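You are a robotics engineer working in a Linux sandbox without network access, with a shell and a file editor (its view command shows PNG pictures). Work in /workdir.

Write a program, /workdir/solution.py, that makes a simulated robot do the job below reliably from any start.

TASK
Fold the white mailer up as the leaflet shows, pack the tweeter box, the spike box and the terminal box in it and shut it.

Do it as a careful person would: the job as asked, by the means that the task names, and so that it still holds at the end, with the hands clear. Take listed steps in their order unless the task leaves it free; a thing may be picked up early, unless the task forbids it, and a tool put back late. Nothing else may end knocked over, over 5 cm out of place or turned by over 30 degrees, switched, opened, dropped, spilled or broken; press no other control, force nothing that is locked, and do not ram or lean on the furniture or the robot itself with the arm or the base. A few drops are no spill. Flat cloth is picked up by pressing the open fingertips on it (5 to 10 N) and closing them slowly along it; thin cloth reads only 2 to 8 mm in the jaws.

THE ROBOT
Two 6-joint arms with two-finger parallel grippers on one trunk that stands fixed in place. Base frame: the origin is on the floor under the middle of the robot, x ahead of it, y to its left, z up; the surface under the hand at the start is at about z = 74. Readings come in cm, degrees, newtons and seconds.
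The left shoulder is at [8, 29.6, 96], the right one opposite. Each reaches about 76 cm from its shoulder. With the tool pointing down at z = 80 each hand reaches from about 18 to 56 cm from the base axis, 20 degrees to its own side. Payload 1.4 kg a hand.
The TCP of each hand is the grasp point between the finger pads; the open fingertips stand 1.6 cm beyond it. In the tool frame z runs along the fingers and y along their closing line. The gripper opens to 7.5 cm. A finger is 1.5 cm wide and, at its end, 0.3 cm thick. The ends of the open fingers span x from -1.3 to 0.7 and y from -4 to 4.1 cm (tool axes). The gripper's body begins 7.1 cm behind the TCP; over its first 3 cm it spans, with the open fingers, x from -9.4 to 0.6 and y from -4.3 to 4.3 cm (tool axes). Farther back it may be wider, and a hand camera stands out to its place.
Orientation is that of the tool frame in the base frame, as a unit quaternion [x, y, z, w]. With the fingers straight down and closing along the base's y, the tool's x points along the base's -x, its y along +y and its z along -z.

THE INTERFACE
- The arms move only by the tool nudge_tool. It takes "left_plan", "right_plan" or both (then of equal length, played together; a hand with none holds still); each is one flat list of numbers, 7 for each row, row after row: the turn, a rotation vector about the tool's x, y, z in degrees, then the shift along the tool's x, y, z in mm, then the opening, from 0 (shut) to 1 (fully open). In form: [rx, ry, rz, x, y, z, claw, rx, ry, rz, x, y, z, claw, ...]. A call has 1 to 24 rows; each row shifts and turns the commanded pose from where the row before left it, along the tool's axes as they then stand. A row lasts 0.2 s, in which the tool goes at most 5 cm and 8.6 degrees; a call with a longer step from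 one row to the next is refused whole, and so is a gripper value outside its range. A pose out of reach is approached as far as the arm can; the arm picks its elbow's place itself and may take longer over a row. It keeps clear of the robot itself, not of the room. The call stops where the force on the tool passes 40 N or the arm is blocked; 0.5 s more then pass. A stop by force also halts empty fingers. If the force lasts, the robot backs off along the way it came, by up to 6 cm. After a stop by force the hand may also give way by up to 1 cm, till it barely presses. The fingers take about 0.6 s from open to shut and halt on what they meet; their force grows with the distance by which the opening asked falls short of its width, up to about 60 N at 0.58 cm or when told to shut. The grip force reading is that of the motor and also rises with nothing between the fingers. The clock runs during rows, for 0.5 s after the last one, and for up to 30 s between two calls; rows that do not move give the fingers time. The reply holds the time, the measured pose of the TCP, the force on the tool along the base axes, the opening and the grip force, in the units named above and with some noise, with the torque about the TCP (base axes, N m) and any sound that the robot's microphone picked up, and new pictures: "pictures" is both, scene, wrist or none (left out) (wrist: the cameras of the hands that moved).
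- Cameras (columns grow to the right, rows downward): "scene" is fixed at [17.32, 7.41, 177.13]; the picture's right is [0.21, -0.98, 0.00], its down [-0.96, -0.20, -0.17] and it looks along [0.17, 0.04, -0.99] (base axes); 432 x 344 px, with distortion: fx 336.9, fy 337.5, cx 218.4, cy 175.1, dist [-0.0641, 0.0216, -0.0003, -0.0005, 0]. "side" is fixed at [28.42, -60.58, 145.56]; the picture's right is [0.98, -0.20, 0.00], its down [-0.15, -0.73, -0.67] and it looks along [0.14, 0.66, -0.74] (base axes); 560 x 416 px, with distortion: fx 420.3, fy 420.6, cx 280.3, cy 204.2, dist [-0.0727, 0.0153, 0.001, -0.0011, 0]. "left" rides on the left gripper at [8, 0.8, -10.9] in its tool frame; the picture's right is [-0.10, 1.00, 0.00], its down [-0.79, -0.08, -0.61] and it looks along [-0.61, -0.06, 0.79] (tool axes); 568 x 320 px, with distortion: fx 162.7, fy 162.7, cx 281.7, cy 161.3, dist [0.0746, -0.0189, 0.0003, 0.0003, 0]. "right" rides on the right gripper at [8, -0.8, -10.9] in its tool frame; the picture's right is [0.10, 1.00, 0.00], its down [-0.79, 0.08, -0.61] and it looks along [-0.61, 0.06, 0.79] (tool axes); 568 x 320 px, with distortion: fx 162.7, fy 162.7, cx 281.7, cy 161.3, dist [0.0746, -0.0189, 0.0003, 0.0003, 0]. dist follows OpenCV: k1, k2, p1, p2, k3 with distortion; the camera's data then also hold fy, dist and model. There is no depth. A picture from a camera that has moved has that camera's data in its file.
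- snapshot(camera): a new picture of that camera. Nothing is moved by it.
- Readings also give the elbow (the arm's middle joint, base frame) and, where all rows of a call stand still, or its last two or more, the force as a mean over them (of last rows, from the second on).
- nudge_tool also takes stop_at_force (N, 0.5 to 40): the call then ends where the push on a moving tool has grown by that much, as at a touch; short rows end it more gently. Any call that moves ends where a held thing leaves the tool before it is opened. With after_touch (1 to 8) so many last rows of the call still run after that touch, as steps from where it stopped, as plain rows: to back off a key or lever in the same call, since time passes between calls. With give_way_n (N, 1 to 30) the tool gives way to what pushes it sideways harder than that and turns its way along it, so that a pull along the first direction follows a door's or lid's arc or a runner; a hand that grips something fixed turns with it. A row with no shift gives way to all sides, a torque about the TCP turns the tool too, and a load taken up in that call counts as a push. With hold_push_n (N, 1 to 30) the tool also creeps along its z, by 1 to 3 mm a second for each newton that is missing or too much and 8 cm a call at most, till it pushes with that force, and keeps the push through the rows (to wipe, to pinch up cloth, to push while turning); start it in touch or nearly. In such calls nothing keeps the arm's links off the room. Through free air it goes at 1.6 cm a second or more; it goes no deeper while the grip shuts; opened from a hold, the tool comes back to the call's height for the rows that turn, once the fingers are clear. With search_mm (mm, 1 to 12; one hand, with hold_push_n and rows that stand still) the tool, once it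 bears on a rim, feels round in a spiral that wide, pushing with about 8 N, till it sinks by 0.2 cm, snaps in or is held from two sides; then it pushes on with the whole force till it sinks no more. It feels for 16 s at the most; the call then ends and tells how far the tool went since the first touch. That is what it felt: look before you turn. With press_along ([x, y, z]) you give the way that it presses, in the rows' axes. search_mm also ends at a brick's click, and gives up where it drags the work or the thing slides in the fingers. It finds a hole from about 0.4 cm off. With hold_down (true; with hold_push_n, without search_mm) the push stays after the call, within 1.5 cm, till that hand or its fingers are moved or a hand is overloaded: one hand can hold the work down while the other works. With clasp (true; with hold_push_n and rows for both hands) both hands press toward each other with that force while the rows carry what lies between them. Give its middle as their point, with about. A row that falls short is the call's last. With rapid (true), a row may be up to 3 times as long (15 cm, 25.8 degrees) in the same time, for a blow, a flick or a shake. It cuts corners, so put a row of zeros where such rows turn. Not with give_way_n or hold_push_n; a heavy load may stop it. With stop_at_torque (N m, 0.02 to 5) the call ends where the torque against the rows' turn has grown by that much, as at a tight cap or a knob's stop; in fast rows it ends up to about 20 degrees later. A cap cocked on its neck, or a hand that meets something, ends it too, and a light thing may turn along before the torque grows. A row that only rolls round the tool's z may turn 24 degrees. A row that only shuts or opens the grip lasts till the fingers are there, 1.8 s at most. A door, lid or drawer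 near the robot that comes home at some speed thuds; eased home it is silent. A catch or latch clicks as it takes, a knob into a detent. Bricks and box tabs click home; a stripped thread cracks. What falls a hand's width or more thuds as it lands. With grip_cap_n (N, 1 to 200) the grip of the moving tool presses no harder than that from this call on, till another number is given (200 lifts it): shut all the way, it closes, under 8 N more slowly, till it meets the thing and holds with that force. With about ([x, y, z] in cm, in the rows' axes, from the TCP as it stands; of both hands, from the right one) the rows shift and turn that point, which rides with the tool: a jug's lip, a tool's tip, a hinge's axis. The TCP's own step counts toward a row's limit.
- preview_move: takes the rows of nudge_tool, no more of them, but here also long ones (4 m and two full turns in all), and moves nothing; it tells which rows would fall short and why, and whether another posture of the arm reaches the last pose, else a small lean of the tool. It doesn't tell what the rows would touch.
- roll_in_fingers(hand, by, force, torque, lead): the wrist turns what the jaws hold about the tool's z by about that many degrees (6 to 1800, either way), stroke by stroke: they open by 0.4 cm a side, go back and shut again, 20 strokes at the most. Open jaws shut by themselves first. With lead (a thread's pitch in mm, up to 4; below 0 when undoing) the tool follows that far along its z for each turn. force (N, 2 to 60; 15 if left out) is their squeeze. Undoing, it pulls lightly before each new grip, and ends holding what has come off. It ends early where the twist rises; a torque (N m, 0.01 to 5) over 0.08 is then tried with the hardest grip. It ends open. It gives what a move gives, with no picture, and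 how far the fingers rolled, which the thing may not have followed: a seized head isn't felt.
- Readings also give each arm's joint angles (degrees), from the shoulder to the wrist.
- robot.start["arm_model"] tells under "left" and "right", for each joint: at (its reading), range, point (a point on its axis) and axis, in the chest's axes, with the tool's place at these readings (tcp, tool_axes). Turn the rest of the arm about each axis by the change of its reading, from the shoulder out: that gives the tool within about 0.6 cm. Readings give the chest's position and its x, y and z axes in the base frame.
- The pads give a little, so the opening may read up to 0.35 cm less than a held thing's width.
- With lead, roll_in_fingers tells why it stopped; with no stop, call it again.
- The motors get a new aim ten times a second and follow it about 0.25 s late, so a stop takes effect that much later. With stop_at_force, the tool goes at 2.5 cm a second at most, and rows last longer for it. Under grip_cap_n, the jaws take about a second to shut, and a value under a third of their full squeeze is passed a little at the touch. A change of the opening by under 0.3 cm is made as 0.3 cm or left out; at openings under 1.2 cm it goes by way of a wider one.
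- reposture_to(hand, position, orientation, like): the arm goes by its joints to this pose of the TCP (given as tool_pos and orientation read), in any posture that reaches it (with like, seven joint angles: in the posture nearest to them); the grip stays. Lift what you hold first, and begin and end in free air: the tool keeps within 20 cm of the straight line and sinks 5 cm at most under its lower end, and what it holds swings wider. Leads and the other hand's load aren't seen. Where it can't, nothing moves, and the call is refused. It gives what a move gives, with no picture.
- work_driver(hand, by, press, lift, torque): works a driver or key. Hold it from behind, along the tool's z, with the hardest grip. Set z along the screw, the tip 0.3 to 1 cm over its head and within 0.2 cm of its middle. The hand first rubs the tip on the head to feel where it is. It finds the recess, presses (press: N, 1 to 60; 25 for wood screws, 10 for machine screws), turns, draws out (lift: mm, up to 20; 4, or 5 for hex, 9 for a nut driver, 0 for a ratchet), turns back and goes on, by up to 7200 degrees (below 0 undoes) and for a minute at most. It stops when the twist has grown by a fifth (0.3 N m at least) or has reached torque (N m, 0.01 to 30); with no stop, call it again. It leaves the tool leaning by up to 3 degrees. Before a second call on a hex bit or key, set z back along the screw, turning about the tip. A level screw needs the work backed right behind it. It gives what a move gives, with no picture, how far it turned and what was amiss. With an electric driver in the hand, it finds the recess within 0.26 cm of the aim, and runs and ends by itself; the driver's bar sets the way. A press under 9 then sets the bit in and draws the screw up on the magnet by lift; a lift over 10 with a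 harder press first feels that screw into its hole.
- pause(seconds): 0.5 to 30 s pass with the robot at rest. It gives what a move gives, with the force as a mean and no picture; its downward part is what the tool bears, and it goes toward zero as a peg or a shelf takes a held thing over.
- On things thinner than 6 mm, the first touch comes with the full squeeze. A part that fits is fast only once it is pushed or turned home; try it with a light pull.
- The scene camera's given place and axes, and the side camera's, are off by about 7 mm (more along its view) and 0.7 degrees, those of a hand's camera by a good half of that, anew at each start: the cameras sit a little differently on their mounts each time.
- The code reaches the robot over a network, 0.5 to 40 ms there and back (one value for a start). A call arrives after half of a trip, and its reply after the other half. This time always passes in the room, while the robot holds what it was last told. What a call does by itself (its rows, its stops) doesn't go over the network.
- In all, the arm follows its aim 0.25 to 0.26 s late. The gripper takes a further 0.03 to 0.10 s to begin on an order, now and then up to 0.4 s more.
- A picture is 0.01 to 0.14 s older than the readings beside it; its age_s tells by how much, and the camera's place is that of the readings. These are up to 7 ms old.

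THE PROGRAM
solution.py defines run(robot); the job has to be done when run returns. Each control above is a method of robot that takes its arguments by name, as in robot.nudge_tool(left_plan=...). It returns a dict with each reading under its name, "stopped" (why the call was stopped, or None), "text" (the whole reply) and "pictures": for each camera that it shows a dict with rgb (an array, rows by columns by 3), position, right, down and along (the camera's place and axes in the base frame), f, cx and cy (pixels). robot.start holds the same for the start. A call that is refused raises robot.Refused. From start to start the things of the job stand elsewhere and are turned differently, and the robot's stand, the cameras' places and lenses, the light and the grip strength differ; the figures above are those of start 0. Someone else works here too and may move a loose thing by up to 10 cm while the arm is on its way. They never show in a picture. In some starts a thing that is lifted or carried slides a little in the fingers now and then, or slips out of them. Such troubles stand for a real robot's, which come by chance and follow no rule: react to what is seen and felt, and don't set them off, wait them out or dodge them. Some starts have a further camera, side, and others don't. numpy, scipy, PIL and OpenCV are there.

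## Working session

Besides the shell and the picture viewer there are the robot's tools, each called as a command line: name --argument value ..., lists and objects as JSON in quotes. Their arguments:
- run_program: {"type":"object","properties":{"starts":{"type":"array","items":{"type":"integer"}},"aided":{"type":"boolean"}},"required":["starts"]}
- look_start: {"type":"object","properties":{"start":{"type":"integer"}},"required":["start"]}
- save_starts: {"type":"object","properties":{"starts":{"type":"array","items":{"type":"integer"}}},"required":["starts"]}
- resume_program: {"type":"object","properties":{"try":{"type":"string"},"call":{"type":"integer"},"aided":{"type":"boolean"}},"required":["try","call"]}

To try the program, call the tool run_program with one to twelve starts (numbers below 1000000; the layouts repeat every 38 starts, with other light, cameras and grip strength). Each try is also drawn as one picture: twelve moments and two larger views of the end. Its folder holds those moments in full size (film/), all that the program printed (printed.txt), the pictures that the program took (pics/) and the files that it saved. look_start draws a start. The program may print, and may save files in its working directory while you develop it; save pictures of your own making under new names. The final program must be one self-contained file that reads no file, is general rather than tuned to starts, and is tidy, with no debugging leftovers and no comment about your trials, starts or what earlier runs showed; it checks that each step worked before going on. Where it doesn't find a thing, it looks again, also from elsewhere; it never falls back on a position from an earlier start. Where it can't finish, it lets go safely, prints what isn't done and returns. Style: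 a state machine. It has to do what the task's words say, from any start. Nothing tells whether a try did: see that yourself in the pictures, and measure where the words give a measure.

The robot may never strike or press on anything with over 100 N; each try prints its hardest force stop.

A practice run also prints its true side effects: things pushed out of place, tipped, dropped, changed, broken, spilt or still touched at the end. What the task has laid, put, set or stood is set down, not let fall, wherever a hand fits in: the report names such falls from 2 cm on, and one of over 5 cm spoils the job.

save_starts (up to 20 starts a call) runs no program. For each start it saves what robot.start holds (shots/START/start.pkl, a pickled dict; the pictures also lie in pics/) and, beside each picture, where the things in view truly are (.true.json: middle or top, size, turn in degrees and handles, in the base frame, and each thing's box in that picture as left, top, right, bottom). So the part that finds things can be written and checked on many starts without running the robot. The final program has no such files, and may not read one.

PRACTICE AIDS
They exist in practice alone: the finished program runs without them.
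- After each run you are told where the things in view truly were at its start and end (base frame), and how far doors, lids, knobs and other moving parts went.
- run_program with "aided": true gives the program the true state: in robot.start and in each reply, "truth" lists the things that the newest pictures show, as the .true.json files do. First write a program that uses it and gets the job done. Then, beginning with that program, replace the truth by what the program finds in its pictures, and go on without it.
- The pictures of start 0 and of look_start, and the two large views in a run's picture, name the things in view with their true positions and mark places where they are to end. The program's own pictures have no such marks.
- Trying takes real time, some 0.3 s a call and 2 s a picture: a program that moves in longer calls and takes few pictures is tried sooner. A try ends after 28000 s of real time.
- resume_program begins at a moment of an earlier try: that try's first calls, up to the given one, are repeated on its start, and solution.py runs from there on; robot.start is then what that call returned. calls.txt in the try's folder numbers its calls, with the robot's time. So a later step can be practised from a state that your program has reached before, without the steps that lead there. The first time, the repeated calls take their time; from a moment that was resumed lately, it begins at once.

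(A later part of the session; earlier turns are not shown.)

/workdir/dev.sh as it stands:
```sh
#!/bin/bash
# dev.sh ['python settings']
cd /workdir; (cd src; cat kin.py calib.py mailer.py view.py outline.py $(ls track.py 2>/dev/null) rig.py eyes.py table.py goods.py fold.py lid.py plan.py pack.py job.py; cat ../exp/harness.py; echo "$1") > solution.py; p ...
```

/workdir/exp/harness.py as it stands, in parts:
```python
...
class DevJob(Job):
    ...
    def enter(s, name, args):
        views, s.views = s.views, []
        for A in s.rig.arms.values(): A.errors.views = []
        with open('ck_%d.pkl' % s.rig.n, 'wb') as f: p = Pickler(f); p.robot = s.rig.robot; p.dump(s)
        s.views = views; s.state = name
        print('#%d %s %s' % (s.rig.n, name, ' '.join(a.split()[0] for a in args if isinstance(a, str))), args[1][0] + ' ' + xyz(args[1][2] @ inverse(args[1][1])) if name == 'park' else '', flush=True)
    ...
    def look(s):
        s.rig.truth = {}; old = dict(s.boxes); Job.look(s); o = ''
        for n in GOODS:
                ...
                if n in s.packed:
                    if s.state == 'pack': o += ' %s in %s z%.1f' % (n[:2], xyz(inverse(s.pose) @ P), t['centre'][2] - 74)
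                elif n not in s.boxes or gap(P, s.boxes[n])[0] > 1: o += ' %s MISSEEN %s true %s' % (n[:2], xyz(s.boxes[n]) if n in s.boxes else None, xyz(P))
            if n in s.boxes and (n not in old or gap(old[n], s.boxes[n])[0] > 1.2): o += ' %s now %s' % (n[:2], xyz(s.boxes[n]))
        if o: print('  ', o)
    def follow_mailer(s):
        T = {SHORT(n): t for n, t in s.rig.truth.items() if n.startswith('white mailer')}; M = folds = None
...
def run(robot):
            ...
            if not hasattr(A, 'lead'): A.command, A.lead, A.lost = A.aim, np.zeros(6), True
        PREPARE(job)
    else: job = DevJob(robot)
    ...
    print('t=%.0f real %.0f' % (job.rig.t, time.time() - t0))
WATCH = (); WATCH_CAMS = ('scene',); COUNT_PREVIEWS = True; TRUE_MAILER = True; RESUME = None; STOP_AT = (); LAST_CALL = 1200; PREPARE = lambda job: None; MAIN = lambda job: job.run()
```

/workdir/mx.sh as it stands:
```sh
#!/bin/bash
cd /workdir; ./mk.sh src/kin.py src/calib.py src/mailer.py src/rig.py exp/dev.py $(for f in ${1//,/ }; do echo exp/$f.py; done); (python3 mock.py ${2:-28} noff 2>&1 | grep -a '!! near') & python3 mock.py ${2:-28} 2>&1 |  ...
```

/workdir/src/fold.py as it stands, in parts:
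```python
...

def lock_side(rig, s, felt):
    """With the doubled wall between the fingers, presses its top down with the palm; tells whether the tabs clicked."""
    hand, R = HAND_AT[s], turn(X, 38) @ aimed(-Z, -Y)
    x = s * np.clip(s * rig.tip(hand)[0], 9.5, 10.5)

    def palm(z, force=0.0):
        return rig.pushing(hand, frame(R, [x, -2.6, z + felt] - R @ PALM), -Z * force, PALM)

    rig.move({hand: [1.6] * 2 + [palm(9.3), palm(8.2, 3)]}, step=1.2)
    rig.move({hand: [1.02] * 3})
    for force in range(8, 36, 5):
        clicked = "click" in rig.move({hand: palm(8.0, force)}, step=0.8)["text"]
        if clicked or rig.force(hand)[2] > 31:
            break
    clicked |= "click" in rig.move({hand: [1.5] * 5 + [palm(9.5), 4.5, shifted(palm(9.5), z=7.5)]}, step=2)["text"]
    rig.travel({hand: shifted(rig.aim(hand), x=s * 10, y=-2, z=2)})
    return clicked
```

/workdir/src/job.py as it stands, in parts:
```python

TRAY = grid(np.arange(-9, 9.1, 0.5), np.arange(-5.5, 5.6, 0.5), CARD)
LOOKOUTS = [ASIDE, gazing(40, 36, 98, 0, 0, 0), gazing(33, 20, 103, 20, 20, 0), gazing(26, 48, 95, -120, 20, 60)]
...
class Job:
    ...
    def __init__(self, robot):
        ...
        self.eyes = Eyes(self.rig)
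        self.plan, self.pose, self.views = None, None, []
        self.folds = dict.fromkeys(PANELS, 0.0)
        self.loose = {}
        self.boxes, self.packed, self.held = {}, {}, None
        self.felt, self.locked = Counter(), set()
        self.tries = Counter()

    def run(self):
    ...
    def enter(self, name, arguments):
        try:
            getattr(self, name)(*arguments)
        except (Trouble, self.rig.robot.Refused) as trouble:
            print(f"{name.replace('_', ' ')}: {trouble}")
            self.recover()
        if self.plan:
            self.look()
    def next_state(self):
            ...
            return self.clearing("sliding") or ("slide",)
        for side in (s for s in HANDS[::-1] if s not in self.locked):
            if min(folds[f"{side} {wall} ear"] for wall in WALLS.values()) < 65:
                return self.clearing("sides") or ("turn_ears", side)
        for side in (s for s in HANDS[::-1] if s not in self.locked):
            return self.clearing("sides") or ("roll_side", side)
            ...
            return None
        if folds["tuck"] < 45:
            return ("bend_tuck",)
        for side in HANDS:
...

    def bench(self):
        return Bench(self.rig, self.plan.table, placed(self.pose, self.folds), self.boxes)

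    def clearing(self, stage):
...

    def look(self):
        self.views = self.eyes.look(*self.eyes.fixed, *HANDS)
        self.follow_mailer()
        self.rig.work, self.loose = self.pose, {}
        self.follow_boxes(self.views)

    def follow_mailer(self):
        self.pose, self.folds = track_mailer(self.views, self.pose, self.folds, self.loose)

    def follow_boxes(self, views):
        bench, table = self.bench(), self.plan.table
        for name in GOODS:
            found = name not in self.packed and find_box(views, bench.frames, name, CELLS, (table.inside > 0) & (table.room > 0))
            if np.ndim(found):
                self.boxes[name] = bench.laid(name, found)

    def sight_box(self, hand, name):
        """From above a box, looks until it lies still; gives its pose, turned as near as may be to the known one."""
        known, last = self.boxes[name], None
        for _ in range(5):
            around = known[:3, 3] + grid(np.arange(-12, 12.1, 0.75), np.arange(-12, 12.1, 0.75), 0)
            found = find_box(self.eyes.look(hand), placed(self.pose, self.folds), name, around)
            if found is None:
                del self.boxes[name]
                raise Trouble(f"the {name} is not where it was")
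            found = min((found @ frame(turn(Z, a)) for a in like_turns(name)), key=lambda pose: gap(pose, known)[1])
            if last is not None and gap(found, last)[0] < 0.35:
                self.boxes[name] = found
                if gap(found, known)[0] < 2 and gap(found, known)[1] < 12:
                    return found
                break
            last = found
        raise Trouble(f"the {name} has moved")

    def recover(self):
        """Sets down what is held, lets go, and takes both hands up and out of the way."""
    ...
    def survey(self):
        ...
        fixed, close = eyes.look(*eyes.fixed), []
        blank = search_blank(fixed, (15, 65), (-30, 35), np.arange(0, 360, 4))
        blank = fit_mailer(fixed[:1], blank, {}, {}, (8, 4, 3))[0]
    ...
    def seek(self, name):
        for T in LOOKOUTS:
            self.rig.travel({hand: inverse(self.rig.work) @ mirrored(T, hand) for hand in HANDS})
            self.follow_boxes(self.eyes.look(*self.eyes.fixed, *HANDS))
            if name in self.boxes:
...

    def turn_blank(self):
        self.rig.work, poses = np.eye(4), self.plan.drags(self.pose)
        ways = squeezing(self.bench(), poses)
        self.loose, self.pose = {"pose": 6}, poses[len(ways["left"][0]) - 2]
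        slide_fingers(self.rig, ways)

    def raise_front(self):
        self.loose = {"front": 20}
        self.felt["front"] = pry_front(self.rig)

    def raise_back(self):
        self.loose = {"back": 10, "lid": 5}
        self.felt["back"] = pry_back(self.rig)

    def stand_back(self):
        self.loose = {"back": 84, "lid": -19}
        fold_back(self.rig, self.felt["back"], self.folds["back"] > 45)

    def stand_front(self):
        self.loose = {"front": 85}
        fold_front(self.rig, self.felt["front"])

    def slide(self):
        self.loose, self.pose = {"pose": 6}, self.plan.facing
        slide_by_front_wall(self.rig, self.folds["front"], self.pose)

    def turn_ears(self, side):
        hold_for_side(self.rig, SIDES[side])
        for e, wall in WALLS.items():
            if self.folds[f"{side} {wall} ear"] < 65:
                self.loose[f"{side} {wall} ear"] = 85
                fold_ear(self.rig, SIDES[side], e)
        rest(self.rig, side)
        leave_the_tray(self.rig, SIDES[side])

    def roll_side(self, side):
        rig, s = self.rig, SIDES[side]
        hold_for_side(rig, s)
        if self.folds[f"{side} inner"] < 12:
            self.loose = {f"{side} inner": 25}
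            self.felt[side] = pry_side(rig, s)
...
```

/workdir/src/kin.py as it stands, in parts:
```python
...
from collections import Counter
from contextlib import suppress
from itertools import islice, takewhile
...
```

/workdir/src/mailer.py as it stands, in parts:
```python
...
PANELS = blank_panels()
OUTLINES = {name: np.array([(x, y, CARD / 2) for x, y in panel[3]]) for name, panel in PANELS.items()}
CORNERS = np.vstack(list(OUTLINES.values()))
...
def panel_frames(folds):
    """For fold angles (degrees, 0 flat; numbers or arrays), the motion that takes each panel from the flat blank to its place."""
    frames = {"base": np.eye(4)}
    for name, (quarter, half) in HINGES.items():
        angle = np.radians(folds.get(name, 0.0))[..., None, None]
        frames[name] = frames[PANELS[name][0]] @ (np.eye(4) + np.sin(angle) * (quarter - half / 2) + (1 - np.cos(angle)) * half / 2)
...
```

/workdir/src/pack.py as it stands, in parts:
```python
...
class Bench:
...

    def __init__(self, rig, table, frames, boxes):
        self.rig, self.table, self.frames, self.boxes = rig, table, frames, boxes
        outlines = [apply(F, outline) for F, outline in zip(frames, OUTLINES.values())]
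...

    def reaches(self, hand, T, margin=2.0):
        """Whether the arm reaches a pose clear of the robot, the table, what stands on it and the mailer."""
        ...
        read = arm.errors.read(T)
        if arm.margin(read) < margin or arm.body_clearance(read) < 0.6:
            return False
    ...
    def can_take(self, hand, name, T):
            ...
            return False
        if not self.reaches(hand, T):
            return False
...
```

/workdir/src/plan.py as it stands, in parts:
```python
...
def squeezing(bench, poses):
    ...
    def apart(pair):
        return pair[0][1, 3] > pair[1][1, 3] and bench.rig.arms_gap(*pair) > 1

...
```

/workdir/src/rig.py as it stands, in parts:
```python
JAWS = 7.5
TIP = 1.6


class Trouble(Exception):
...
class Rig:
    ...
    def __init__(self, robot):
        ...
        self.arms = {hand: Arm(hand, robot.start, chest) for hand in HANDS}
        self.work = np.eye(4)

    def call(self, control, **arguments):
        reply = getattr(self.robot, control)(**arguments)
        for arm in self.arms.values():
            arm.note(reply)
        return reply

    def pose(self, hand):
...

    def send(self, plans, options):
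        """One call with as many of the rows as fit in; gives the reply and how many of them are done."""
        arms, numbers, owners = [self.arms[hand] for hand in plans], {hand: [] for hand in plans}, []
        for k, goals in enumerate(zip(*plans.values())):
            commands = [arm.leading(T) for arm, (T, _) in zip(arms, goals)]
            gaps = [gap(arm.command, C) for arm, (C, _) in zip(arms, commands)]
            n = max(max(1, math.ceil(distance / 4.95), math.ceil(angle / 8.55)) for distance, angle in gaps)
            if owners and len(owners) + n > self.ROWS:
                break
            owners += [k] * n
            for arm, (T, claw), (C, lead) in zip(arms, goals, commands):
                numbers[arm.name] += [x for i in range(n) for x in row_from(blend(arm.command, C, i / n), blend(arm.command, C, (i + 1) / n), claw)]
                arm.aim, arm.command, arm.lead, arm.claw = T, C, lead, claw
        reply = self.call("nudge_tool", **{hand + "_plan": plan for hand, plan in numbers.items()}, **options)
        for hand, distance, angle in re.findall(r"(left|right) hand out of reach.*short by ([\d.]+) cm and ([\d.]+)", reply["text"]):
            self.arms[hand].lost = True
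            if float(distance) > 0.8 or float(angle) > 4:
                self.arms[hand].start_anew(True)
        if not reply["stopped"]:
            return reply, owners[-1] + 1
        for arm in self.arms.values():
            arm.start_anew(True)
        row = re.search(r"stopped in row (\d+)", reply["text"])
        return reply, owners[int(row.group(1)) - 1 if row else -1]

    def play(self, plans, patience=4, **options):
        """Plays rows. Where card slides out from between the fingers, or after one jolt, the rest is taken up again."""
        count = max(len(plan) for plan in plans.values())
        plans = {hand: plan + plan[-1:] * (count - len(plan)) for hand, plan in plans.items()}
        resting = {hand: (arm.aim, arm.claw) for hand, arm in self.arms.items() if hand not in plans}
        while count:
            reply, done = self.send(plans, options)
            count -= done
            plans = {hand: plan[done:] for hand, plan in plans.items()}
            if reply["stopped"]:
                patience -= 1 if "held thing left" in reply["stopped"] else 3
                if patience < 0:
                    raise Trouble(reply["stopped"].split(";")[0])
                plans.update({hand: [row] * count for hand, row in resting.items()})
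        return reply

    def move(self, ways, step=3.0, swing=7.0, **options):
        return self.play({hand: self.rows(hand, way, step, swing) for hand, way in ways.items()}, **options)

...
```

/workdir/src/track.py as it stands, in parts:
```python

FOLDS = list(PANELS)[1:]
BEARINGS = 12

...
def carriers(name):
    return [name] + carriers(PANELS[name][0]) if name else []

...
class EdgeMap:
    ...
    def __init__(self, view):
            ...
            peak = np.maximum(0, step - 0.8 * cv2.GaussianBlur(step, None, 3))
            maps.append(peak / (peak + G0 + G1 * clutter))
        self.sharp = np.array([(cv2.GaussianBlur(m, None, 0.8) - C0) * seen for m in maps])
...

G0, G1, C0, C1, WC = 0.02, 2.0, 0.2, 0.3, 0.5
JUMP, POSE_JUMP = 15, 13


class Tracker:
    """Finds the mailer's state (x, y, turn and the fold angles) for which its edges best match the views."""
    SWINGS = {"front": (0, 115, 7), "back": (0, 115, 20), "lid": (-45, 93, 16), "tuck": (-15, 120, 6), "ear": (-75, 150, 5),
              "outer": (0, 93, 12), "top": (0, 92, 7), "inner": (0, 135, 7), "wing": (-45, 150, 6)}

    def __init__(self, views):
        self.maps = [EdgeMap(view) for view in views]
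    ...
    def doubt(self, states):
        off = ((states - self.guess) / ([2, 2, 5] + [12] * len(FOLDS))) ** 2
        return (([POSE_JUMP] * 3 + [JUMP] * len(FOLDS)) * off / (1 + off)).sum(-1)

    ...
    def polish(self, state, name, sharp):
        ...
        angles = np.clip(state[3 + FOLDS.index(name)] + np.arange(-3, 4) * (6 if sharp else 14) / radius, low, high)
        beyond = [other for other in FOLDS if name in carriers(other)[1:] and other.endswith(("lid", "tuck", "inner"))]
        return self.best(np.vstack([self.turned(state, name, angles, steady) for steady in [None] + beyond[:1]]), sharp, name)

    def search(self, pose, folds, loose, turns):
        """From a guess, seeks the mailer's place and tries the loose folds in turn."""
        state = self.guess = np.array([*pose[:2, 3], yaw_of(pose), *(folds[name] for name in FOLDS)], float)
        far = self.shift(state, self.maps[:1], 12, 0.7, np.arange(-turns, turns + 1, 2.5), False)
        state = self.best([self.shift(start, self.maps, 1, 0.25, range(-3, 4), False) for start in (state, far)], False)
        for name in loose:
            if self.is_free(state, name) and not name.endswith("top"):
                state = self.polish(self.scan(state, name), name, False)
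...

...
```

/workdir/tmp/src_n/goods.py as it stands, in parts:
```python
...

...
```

```bash
cd /workdir; python3 - <<'E'
import re
def sub(path,old,new,count=1):
    s=open(path).read(); assert old in s,(path,old); open(path,'w').write(s.replace(old,new,count))
s=open('src/rig.py').read()
a=s.index('    def send(self'); b=s.index('    def move(self')
s=s[:a]+'''    def send(self, plans, options):
        """One call with as many of the rows as fit in; gives why it ended early, if it did, and how many rows are done."""
        arms, numbers, stages = [self.arms[hand] for hand in plans], {hand: [] for hand in plans}, []
        for k, goals in enumerate(zip(*plans.values())):
            commands = [arm.leading(T) for arm, (T, _) in zip(arms, goals)]
            gaps = [gap(arm.command, C) for arm, (C, _) in zip(arms, commands)]
            n = max(max(1, math.ceil(distance / 4.95), math.ceil(angle / 8.55)) for distance, angle in gaps)
            if stages and len(stages) + n > self.ROWS:
                break
            for left in range(n, 0, -1):
                for arm, (T, claw), (C, lead) in zip(arms, goals, commands):
                    command = blend(arm.command, C, 1 / left)
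                    numbers[arm.name] += row_from(arm.command, command, claw)
                    arm.aim, arm.command, arm.lead, arm.claw = blend(arm.aim, T, 1 / left), command, lead, claw
                stages.append((k, [(arm.aim, arm.command, arm.lead, arm.claw) for arm in arms]))
        reply = self.call("nudge_tool", **{hand + "_plan": plan for hand, plan in numbers.items()}, **options)
        last = re.search(r"(?:stopped in|as the arm can:) row (\\d+)", reply["text"])
        k, states = stages[int(last.group(1)) - 1 if last else -1]
        for arm, state in zip(arms, states):
            arm.aim, arm.command, arm.lead, arm.claw = state
        if reply["stopped"]:
            for arm in self.arms.values():
                arm.start_anew(True)
            return reply["stopped"].split(";")[0], k
        short = re.findall(r"(left|right) hand out of reach.*short by ([\\d.]+) cm and ([\\d.]+)", reply["text"])
        for hand, distance, angle in short:
            self.arms[hand].lost = True
            if float(distance) > 0.8 or float(angle) > 2.5:
                self.arms[hand].start_anew(True)
        return short and OUT_OF_REACH, k + 1

    def play(self, plans, patience=4, **options):
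        """Plays rows. Past a few that fall short, where card slides out of the fingers, or after one jolt, it goes on."""
        count, shortfalls = max(len(plan) for plan in plans.values()), 0
        plans = {hand: plan + plan[-1:] * (count - len(plan)) for hand, plan in plans.items()}
        resting = {hand: (arm.aim, arm.claw) for hand, arm in self.arms.items() if hand not in plans}
        while count:
            why, done = self.send(plans, options)
            count -= done
            plans = {hand: plan[done:] for hand, plan in plans.items()}
            if why == OUT_OF_REACH:
                shortfalls += 1
            elif why:
                patience -= 1 if "held thing left" in why else 3
                plans.update({hand: [row] * count for hand, row in resting.items()})
            if patience < 0 or shortfalls > 5:
                raise Trouble(why)

'''+s[b:]
s=s.replace('TIP = 1.6\n','TIP = 1.6\nOUT_OF_REACH = "the way is out of reach"\n')
s=s.replace('        return self.play({hand: self.rows','        self.play({hand: self.rows')
s=s.replace('''        self.work = np.eye(4)

    def call''','''        self.work, self.clicks = np.eye(4), 0

    def call''')
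s=s.replace('''            arm.note(reply)
        return reply''','''            arm.note(reply)
        self.clicks += "click" in reply["text"]
        return reply''')
open('src/rig.py','w').write(s)

s=open('src/fold.py').read()
a=s.index('def lock_side')
s=s[:a]+'''def lock_side(rig, s, felt):
    """With the doubled wall between the fingers, presses its top down with the palm until the tabs click."""
    hand, R, clicks = HAND_AT[s], turn(X, 38) @ aimed(-Z, -Y), rig.clicks
    x = s * np.clip(s * rig.tip(hand)[0], 9.5, 10.5)

    def palm(z, force=0.0):
        return rig.pushing(hand, frame(R, [x, -2.6, z + felt] - R @ PALM), -Z * force, PALM)

    rig.move({hand: [1.6] * 2 + [palm(9.3), palm(8.2, 3)]}, step=1.2)
    rig.move({hand: [1.02] * 3})
    for force in range(8, 36, 5):
        rig.move({hand: palm(8.0, force)}, step=0.8)
        if rig.clicks > clicks or rig.force(hand)[2] > 31:
            break
    rig.move({hand: [1.5] * 5 + [palm(9.5), 4.5, shifted(palm(9.5), z=7.5)]}, step=2)
    rest(rig, hand, by_way_of=[shifted(rig.aim(hand), x=s * 10, y=-2, z=2)])


def straddle_side(rig, s):
    """Comes down over a doubled wall that stands and takes it between the fingers."""
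    hand, T = HAND_AT[s], tip_at([s * 10, 1.4, 3], turn(X, 38) @ aimed(-Z, -Y))
    rig.travel({hand: [shifted(T, x=s * 10, y=-2, z=9), shifted(T, z=7)]}, 4.5)
    rig.move({hand: [T, 0, 0, 0]}, step=1.5, grip_cap_n=200)
'''
open('src/fold.py','w').write(s)

# the top strip follows the inner wall
sub('src/mailer.py','''    """For fold angles (degrees, 0 flat; numbers or arrays), the motion that takes each panel from the flat blank to its place."""''','''    """For fold angles (degrees, 0 flat; numbers or arrays), the motion that takes each panel from the flat blank to its place.

    The narrow top of a side wall is taken to be bent as far as its inner part."""''')
sub('src/mailer.py','np.radians(folds.get(name, 0.0))','np.radians(folds.get(name.replace("top", "inner"), 0.0))')
sub('src/mailer.py','OUTLINES = {','FOLDS = [name for name in PANELS if not name.endswith(("base", "top"))]\nOUTLINES = {')
s=open('src/track.py').read()
s=s.replace('FOLDS = list(PANELS)[1:]\n','')
s=s.replace('return [name] + carriers(PANELS[name][0]) if name else []','"""The folds that move a panel."""\n    return [name.replace("top", "inner")] + carriers(PANELS[name][0]) if name else []')
s=s.replace('"outer": (0, 93, 12), "top": (0, 92, 7), "inner": (0, 135, 7)','"outer": (0, 93, 12), "inner": (0, 98, 14)')
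s=s.replace(' and not name.endswith("top")','')
s=s.replace('''        beyond = [other for other in FOLDS if name in carriers(other)[1:] and other.endswith(("lid", "tuck", "inner"))]
        return self.best(np.vstack([self.turned(state, name, angles, steady) for steady in [None] + beyond[:1]]), sharp, name)''','''        states = [self.turned(state, name, angles, steady) for steady in {None, self.NEXT.get(name)}]
        return self.best(np.vstack(states), sharp, name)''')
s=s.replace('''"wing": (-45, 150, 6)}
''','''"wing": (-45, 150, 6)}
    NEXT = {"back": "lid", "lid": "tuck", "left outer": "left inner", "right outer": "right inner"}
''')
s=s.replace("G0, G1, C0, C1, WC = 0.02, 2.0, 0.2, 0.3, 0.5\nJUMP, POSE_JUMP = 15, 13\n\n\n","")
s=s.replace("peak + G0 + G1 * clutter","peak + 0.02 + 2 * clutter").replace("- C0)","- 0.2)").replace("- C1)","- 0.3)").replace("WC, 1)","0.5, 1)")
s=s.replace("return (([POSE_JUMP] * 3 + [JUMP] * len(FOLDS)) * off / (1 + off)).sum(-1)","return 15 * (off / (1 + off)).sum(-1)")
s=s.replace('''def search(self, pose, folds, loose, turns):''','''def search(self, pose, folds, loose, wide):''')
s=s.replace('''self.shift(state, self.maps[:1], 12, 0.7, np.arange(-turns, turns + 1, 2.5), False)''','''self.shift(state, self.maps[:1], 20 if wide else 12, 0.7, np.arange(-180, 180, 2.5) if wide else np.arange(-30, 31, 2.5), False)''')
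s=s.replace('def track(self, pose, folds, expected, loose, turns):','def track(self, pose, folds, expected, loose, wide):').replace('order, turns) for','order, wide) for')
open('src/track.py','w').write(s)

sub('src/plan.py','bench.rig.arms_gap(*pair) > 1','bench.rig.arms_gap(*pair) > 2.2')
sub('src/pack.py','''    def __init__(self, rig, table, frames, boxes):
        self.rig, self.table, self.frames, self.boxes = rig, table, frames, boxes''','''    def __init__(self, rig, table, frames, boxes, caution=0):
        self.rig, self.table, self.frames, self.boxes, self.caution = rig, table, frames, boxes, caution''')
sub('src/pack.py','def reaches(self, hand, T, margin=2.0):','def reaches(self, hand, T, margin, clearance=0.6):')
sub('src/pack.py','arm.body_clearance(read) < 0.6','arm.body_clearance(read) < clearance')
sub('src/pack.py','if not self.reaches(hand, T):','if not self.reaches(hand, T, 2 + self.caution, 0.8 + self.caution):')
E
grep -n "click" runs/088_start0/printed.txt | head -3; python3 - <<'E'
import pickle
d=pickle.load(open('/workdir/shots/0/start.pkl','rb')); print(d['text'][:300] if 'text' in d else d.keys())
E
```

```text
time_s: 0.0
left_tool_pos: [31.57, 23.95, 97.32]
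left_orientation: [-0.001, 1.0, 0.003, 0.003]
left_force: [-0.4, -0.1, -0.3]
left_torque: [-0.02, 0.03, -0.03]
left_opening: 7.5
left_grasp_force: 0.0
left_joint angles: [11.7, 7.1, 0.0, 98.5, 74.1, 90.5, 11.8]
left_elbow: [11.1, 28.9, 122.2]
right_to
```

```bash
cd /workdir; python3 - <<'E'
def sub(path,old,new,count=1):
    s=open(path).read(); assert old in s,(path,old); open(path,'w').write(s.replace(old,new,count))
p='src/job.py'
sub(p,'''        self.plan, self.pose, self.views = None, None, []
        self.folds = dict.fromkeys(PANELS, 0.0)
        self.loose = {}
        self.boxes, self.packed, self.held = {}, {}, None
        self.felt, self.locked = Counter(), set()
        self.tries = Counter()
''','''        self.plan, self.pose = None, None
        self.folds, self.expected, self.loose = dict.fromkeys(FOLDS, 0.0), {}, set()
        self.boxes, self.packed, self.held = {}, set(), None
        self.felt, self.clicked, self.locked = Counter(), set(), set()
        self.tries, self.troubles = Counter(), 0
''')
sub(p,'''            getattr(self, name)(*arguments)
        except''','''            getattr(self, name)(*arguments)
            self.troubles = 0
        except''')
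sub(p,'''            self.recover()
        if self.plan''','''            self.troubles += 1
            self.recover()
        if self.plan''')
sub(p,'''        for side in (s for s in HANDS[::-1] if s not in self.locked):
            if min(''','''        for side in (s for s in HANDS[::-1] if s not in self.locked):
            if self.stands(side):
                return ("press_side", side)
            if min(''')
sub(p,'''        if folds["tuck"] < 45:
''','''        if folds["tuck"] < 45 and max(folds["left wing"], folds["right wing"]) < 45:
''')
sub(p,'''    def bench(self):
        return Bench(self.rig, self.plan.table, placed(self.pose, self.folds), self.boxes)
''','''    def stands(self, side):
        return min(self.folds[f"{side} outer"], self.folds[f"{side} inner"]) > 80

    def bench(self):
        return Bench(self.rig, self.plan.table, placed(self.pose, self.folds), self.boxes, min(self.troubles, 3))
''')
s=open(p).read()
a=s.index('    def look(self)'); b=s.index('    def follow_boxes')
s=s[:a]+'''    def look(self):
        """Finds the mailer and the loose boxes anew, if need be with the hands elsewhere."""
        for lookout in [None, REST, *LOOKOUTS[1:3]]:
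            if lookout is not None:
                self.look_from(lookout)
            views = self.eyes.look(*self.eyes.fixed, *HANDS)
            if self.follow_mailer(views, self.loose, False) or self.follow_mailer(views, self.loose, True):
                break
        else:
            raise GiveUp("the mailer is not to be seen lying on the table")
        if lookout is not None:
            rest(self.rig, *HANDS)
        for side in self.clicked - self.locked:
            if self.stands(side):
                self.locked.add(side)
                self.loose -= {f"{side} {part}" for part in ("outer", "inner", "front ear", "back ear")}
                self.folds.update({f"{side} {part}": 90.0 for part in ("outer", "inner", "front ear", "back ear")})
        self.clicked = set()
        self.follow_boxes(views)

    def look_from(self, lookout):
        self.rig.travel({hand: inverse(self.rig.work) @ mirrored(lookout, hand) for hand in HANDS}, 0)

    def follow_mailer(self, views, loose, wide):
        """Takes the mailer's pose and folds from the views; tells whether they show it well enough."""
        views = [view for view in views if view.camera != "side"]
        guess = self.pose if self.loose or self.expected else search_blank(views, *ANYWHERE)
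        pose, folds, quality = Tracker(views).track(guess, self.folds, self.expected, loose, wide)
        if quality < 0.13:
            return False
        self.rig.work = self.pose = pose
        self.folds, self.loose, self.expected = folds, self.loose | set(self.expected), {}
        return True

'''+s[b:]
s=s.replace('search_blank(fixed, (15, 65), (-30, 35), np.arange(0, 360, 4))','search_blank(fixed, *ANYWHERE)')
s=s.replace('TRAY = grid','ANYWHERE = (15, 65), (-30, 35), np.arange(0, 360, 4)\nTRAY = grid')
s=s.replace('''            self.rig.travel({hand: inverse(self.rig.work) @ mirrored(T, hand) for hand in HANDS})
''','''            self.look_from(T)
''')
a=s.index('    def turn_blank(self)')
s=s[:a]+'''    def turn_blank(self):
        self.rig.work = np.eye(4)
        slide_fingers(self.rig, squeezing(self.bench(), self.plan.drags(self.pose)))

    def raise_front(self):
        self.expected = {"front": 18}
        self.felt["front"] = pry_front(self.rig)

    def raise_back(self):
        self.expected = {"back": 5, "lid": 10}
        self.felt["back"] = pry_back(self.rig)

    def stand_back(self):
        self.expected = {"back": 85, "lid": -17}
        fold_back(self.rig, self.felt["back"], self.folds["back"] > 45)
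        self.folds.update({f"{side} back ear": -36.0 for side in SIDES})

    def stand_front(self):
        self.expected = {"front": 90}
        fold_front(self.rig, self.felt["front"])
        self.folds.update({f"{side} front ear": -36.0 for side in SIDES})

    def slide(self):
        self.loose |= {name for name in FOLDS if name.endswith("ear")}
        slide_by_front_wall(self.rig, self.folds["front"], self.plan.facing)
        self.pose = self.plan.facing

    def turn_ears(self, side):
        hold_for_side(self.rig, SIDES[side])
        for e, wall in WALLS.items():
            if self.folds[f"{side} {wall} ear"] < 65:
                self.expected[f"{side} {wall} ear"] = 88
                fold_ear(self.rig, SIDES[side], e)
        rest(self.rig, side)
        leave_the_tray(self.rig, SIDES[side])

    def roll_side(self, side):
        rig, s, inner = self.rig, SIDES[side], f"{side} inner"
        hold_for_side(rig, s)
        if self.folds[inner] < 6:
            self.expected = {inner: 12}
            self.felt[side] = pry_side(rig, s)
            rest(rig, side)
            self.follow_mailer(self.eyes.look("scene", side), (), False)
        if self.folds[inner] >= 6:
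            self.expected = {f"{side} outer": 90, inner: 90}
            with self.listening(side):
                roll_side(rig, s, self.felt[side])
                lock_side(rig, s, self.felt[side])
        leave_the_tray(rig, s)

    def press_side(self, side):
        rig, s = self.rig, SIDES[side]
        hold_for_side(rig, s)
        with self.listening(side):
            straddle_side(rig, s)
            lock_side(rig, s, self.felt[side])
        if self.tries["press_side", side] > 1:
            self.clicked.add(side)
        leave_the_tray(rig, s)

    @contextmanager
    def listening(self, side):
        clicks = self.rig.clicks
        try:
            yield
        finally:
            if self.rig.clicks > clicks:
                self.clicked.add(side)

    def pack(self, name):
        rig, choice = self.rig, self.bench().packing_grip(name, self.boxes[name])
        if not choice:
            raise Trouble(f"no hand can take the {name}")
        hand, grip = choice
        high, lean = self.pick_up(hand, name, grip), math.degrees(math.acos(-grip[2, 2]))
        rig.travel({hand: self.bench().carrying(hand, self.held[2], self.pose @ shifted(beside_the_tray(SIDES[hand], lean), z=-3))})
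        rig.work = self.pose
        put_in_the_tray(rig, hand, name, lean, high)
        self.held = None

    def bend_tuck(self):
        self.expected = {"tuck": 56}
        crease_tuck(self.rig, 1, self.folds["lid"])

    def turn_wing(self, side):
        self.expected = {f"{side} wing": 95, "lid": -13}
        fold_wing(self.rig, SIDES[side], self.folds["lid"])

    def shut(self):
        self.expected = {"lid": 91, "tuck": 88}
        shut_lid(self.rig, 1, self.folds["lid"], self.folds["tuck"])


def run(robot):
    job = Job(robot)
    try:
        job.run()
        print("The mailer is folded, packed and shut.")
    except GiveUp as reason:
        job.recover()
        print(f"Stopped, because {reason}. Not done: {', '.join(job.undone())}.")
'''
a=s.index('    def follow_boxes'); b=s.index('    def sight_box')
s=s[:a]+'''    def follow_boxes(self, views):
        """Seeks each box that is not packed: in the tray, once that is made, and on the table."""
        bench, table = self.bench(), self.plan.table
        for name in (name for name in GOODS if name not in self.packed):
            found = find_box(views, bench.frames, name, apply(self.pose, TRAY)) if len(self.locked) == 2 else None
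            if found is not None and (np.abs(apply(inverse(self.pose), rim_of(name, found))[:, :2]) < (10.5, 6.8)).all():
                self.packed.add(name)
                self.boxes.pop(name, None)
            elif (found := find_box(views, bench.frames, name, CELLS, (table.inside > 0) & (table.room > 0))) is not None:
                self.boxes[name] = bench.laid(name, found)

    def undone(self):
        steps = {"folding the tray": len(self.locked) == 2, **{f"packing the {name}": name in self.packed for name in GOODS},
                 "shutting the lid": self.folds["lid"] > 84}
        return [step for step, done in steps.items() if not done]

'''+s[b:]
open(p,'w').write(s)
sub('src/kin.py','import suppress','import contextmanager, suppress')
E
grep -n "points\[1, 0, 0\]" src/goods.py
```

```text
49:    votes = cv2.GaussianBlur((colour * seen).sum(0) / np.maximum(seen.sum(0), 1) * allowed, (0, 0), 2.5 / (points[1, 0, 0] - points[0, 0, 0]))
```

```bash
cd /workdir; python3 - <<'E'
def sub(path,old,new,count=1):
    s=open(path).read(); assert old in s,(path,old); open(path,'w').write(s.replace(old,new,count))
sub('src/goods.py','2.5 / (points[1, 0, 0] - points[0, 0, 0])','2.5 / math.dist(*points[:2, 0])')
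p='exp/harness.py'
s=open(p).read()
s=s.replace("        views, s.views = s.views, []\n","").replace("s.views = views; s.state = name","s.state = name")
a=s.index('    def follow_mailer'); b=s.index('def run(robot)')
s=s[:a]+'''    def follow_mailer(s, views, loose, wide):
        T = {SHORT(n): t for n, t in s.rig.truth.items() if n.startswith('white mailer')}; M = None
        true = {n: t['now'] for n, t in T.items() if 'now' in t}
        for n in [n for n in true if 'inner' in n]:
            if n[:-5] + 'top' in true: true[n] = (true[n] + true[n[:-5] + 'top']) / 2
            else: del true[n]
        if '' in T:
            M = truth_pose(T)
            if s.G is None: s.rig.G = s.G = s.pose @ inverse(M)
            M = s.G @ M
        if not wide: pickle.dump(dict(views=[packed_view(v) for v in views], pose=s.pose, folds=s.folds, loose=set(loose), expected=s.expected, state=s.state, M=M, true=true, locked=set(s.locked)), open('look_%03d.pkl' % s.rig.n, 'wb'))
        before = s.pose
        if not Job.follow_mailer(s, views, loose, wide): print('  NOT SEEN', wide); return False
        new = {n: a for n, a in s.folds.items() if abs(a - s.shown.get(n, 0)) > 3.5}; s.shown = {**s.shown, **new}
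        o = ' '.join('%s=%.0f' % (TINY(n), a) for n, a in new.items())
        if gap(before, s.pose)[0] > .5 or gap(before, s.pose)[1] > 1.5: o += ' moved ' + (xyz(inverse(before) @ s.pose) if gap(before, s.pose)[1] < 10 else 'to ' + xyz(s.pose))
        if M is not None:
            if gap(M, s.pose)[0] > .45 or gap(M, s.pose)[1] > 1.3: o += ' POSE ERR ' + xyz(inverse(M) @ s.pose)
            o += ''.join(' ERR %s %.0f/%.0f' % (TINY(n), s.folds[n], true[n]) for n in s.loose if n in true and abs(s.folds[n] - true[n]) > 9)
        if o: print('    ', o)
        return True
'''+s[b:]
s=s.replace('''        PREPARE(job)''','''        if not hasattr(job, 'expected'):
            job.folds = {n: job.folds[n] for n in FOLDS}; job.expected = {}; job.packed = set(job.packed); job.clicked = set(); job.troubles = job.rig.clicks = 0
            job.loose = {n for n in FOLDS if abs(job.folds[n]) > 3 and not (n.split()[0] in job.locked and 'wing' not in n)}
        PREPARE(job)''')
s=s.replace("TRUE_MAILER = True; ","")
s=s.replace("s.rig.truth = {}; old = dict(s.boxes); Job.look(s); o = ''","s.rig.truth = {}; old = dict(s.boxes); was = set(s.packed); Job.look(s); o = ''")
s=s.replace("if s.state == 'pack': o += ' %s in %s z%.1f'","if n not in was: o += ' %s in %s z%.1f'")
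s=s.replace("        if o: print('  ', o)\n    def follow_mailer","        o += ''.join(' %s packed' % n[:2] for n in s.packed - was if n not in s.rig.truth)\n        if o: print('  ', o)\n    def follow_mailer")
open(p,'w').write(s)
E
cat > tmp/v5.py <<'E'
exec(open('/workdir/off.py').read())
for run in sys.argv[1:]:
  o=run
  for f in sorted(glob.glob(f'/workdir/runs/{run}/look_*.pkl')):
    d=look(f)
    if len(d['locked'])<2 or d['state'] not in('roll_side','pack','park','bend_tuck'): continue
    fr=placed(d['M'],d['true']); o+=' | '+d['state'][:4]
    for n in GOODS:
        P=find_box(d['views'],fr,n,apply(d['M'],TRAY))
        if P is not None: Q=inverse(d['M'])@P; o+=' %s(%.1f %.1f %.0f %s)'%(n[:2],Q[0,3],Q[1,3],yaw_of(Q),np.abs(apply(inverse(d['M']), rim_of(n, P))[:, :2]).max(0).round(1))
  print(o)
E
python3 tmp/v5.py 088_start0 088_start9 088_start21 088_start23 088_start30 088_start33; ./dev.sh ""
```

```text
088_start0 | roll | pack | park | pack sp(-5.8 0.3 88 [7.9 4.1]) | pack sp(-5.8 0.3 88 [7.9 4.1]) te(5.9 0.6 90 [8.1 4.1]) | pack te(5.8 0.7 91 [8.1 4.2]) | bend te(5.8 0.7 92 [8.2 4.3])
088_start9 | roll | pack | pack te(5.6 0.6 91 [7.9 4.2]) | pack te(7.0 -0.4 3 [10.6  2.8]) | bend te(7.1 -0.5 1 [10.6  2.8])
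088_start21 | roll | pack | pack te(5.4 0.4 92 [7.8 4. ]) | pack te(5.6 0.5 91 [7.9 4.1]) tw(-0.2 0.3 89 [3.  3.1]) | bend te(5.6 0.5 90 [7.9 4. ])
088_start23 | roll | pack | pack | pack | pack | bend
088_start30 | roll | pack sp(-5.8 1.0 91 [7.9 4.8]) | pack sp(-5.8 0.9 90 [7.8 4.7]) te(5.7 0.5 90 [8. 4.]) | pack | bend
088_start33 | roll | pack | pack | pack | bend | bend | bend
```

```bash
cd /workdir; python3 - <<'E'
s=open('src/goods.py').read()
a=s.index('def find_box'); b=s.index('    around = centre')
s=s[:a]+'''def spot_box(views, frames, name, points, allowed=True):
    """Over a grid of places on the level where a box would lie: where its colour is seen most, and how much of it."""
    raised = points + Z * GOODS[name][2] / 2
    seen = np.array([in_sight(view, frames, raised) for view in views])
    colour = np.array([box_colour(view, view.sample(view.project(raised)), name) for view in views])
    votes = cv2.GaussianBlur((colour * seen).sum(0) / np.maximum(seen.sum(0), 1) * allowed, (0, 0), 2.5 / math.dist(*points[:2, 0]))
    return raised.reshape(-1, 3)[votes.argmax()], votes.max()


def find_box(views, frames, name, points, allowed=True):
    """Seeks a box over a grid of places on the level where it would lie; gives its pose, or None."""
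    height, (centre, amount) = points[0, 0, 2], spot_box(views, frames, name, points, allowed)
    if amount < 0.015:
        return None
'''+s[b:]
open('src/goods.py','w').write(s)
E
cat > tmp/v5.py <<'E'
exec(open('/workdir/off.py').read())
for run in sys.argv[1:]:
  o=run
  for f in sorted(glob.glob(f'/workdir/runs/{run}/look_*.pkl')):
    d=look(f)
    if len(d['locked'])<2 or d['state'] not in('roll_side','pack','park','bend_tuck'): continue
    fr=placed(d['M'],d['true']); o+=' | '+d['state'][:4]
    for n in GOODS:
        c,a=spot_box(d['views'],fr,n,apply(d['M'],TRAY)); c=apply(inverse(d['M']),c); o+=' %s %.3f'%(n[:2],a)+(' (%.0f %.0f)'%(c[0],c[1]) if a>.01 else '')
  print(o)
E
python3 tmp/v5.py 088_start0 088_start9 088_start21 088_start23 088_start30 088_start33
```

```text
088_start0 | roll sp 0.000 te 0.000 tw 0.000 | pack sp 0.000 te 0.000 tw 0.000 | park sp 0.000 te 0.000 tw 0.000 | pack sp 0.125 (-4 0) te 0.000 tw 0.000 | pack sp 0.124 (-4 -0) te 0.166 (6 -1) tw 0.000 | pack sp 0.090 (-5 -2) te 0.141 (6 -2) tw 0.140 (0 -2) | bend sp 0.098 (-5 -1) te 0.139 (6 -1) tw 0.141 (1 -2)
088_start9 | roll sp 0.000 te 0.000 tw 0.000 | pack sp 0.145 (-4 -0) te 0.000 tw 0.000 | pack sp 0.154 (-4 0) te 0.153 (5 -1) tw 0.000 | pack sp 0.087 (-5 -6) te 0.142 (6 -1) tw 0.113 (0 -0) | bend sp 0.088 (-6 -6) te 0.148 (6 -1) tw 0.111 (0 -1)
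088_start21 | roll sp 0.000 te 0.000 tw 0.000 | pack sp 0.113 (-5 -0) te 0.000 tw 0.000 | pack sp 0.116 (-5 -0) te 0.150 (6 -1) tw 0.000 | pack sp 0.072 (-6 -3) te 0.150 (6 -2) tw 0.131 (1 -1) | bend sp 0.074 (-6 -2) te 0.148 (6 -1) tw 0.123 (0 -1)
088_start23 | roll sp 0.000 te 0.000 tw 0.000 | pack sp 0.000 te 0.000 tw 0.000 | pack sp 0.101 (-5 1) te 0.000 tw 0.000 | pack sp 0.102 (-5 1) te 0.095 (5 0) tw 0.000 | pack sp 0.064 (-5 2) te 0.074 (9 -1) tw 0.089 (-0 -1) | bend sp 0.069 (-5 2) te 0.090 (5 1) tw 0.085 (-0 -0)
088_start30 | roll sp 0.000 te 0.000 tw 0.000 | pack sp 0.126 (-5 0) te 0.000 tw 0.000 | pack sp 0.127 (-5 -0) te 0.150 (5 -1) tw 0.000 | pack sp 0.083 (-6 -2) te 0.126 (9 -1) tw 0.106 (0 -0) | bend sp 0.083 (-8 5) te 0.135 (9 -0) tw 0.112 (-0 -0)
088_start33 | roll sp 0.000 te 0.000 tw 0.000 | pack sp 0.098 (-4 -0) te 0.000 tw 0.000 | pack sp 0.099 (-4 -0) te 0.122 (4 0) tw 0.000 | pack sp 0.055 (-6 -4) te 0.102 (4 -0) tw 0.100 (-0 -1) | bend sp 0.058 (-7 -5) te 0.112 (4 -1) tw 0.102 (-0 -1) | bend sp 0.024 (-5 -6) te 0.022 (4 2) tw 0.019 (2 1) | bend sp 0.056 (-5 -2) te 0.031 (4 -2) tw 0.074 (0 -2)
```

```bash
cd /workdir; python3 - <<'E'
s=open('src/job.py').read()
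a=s.index('            found = find_box(views, bench.frames, name, apply(self.pose, TRAY))'); b=s.index('                self.packed.add(name)')
s=s[:a]+'''            if len(self.locked) == 2 and spot_box(views, bench.frames, name, apply(self.pose, TRAY))[1] > 0.03:
'''+s[b:]
s=s.replace("TRAY = grid(np.arange(-9, 9.1, 0.5), np.arange(-5.5, 5.6, 0.5), CARD)","TRAY = grid(np.arange(-8.5, 8.6, 0.5), np.arange(-5, 5.1, 0.5), CARD)")
open('src/job.py','w').write(s)
E
./dev.sh ""
```

```text
(no output)
```

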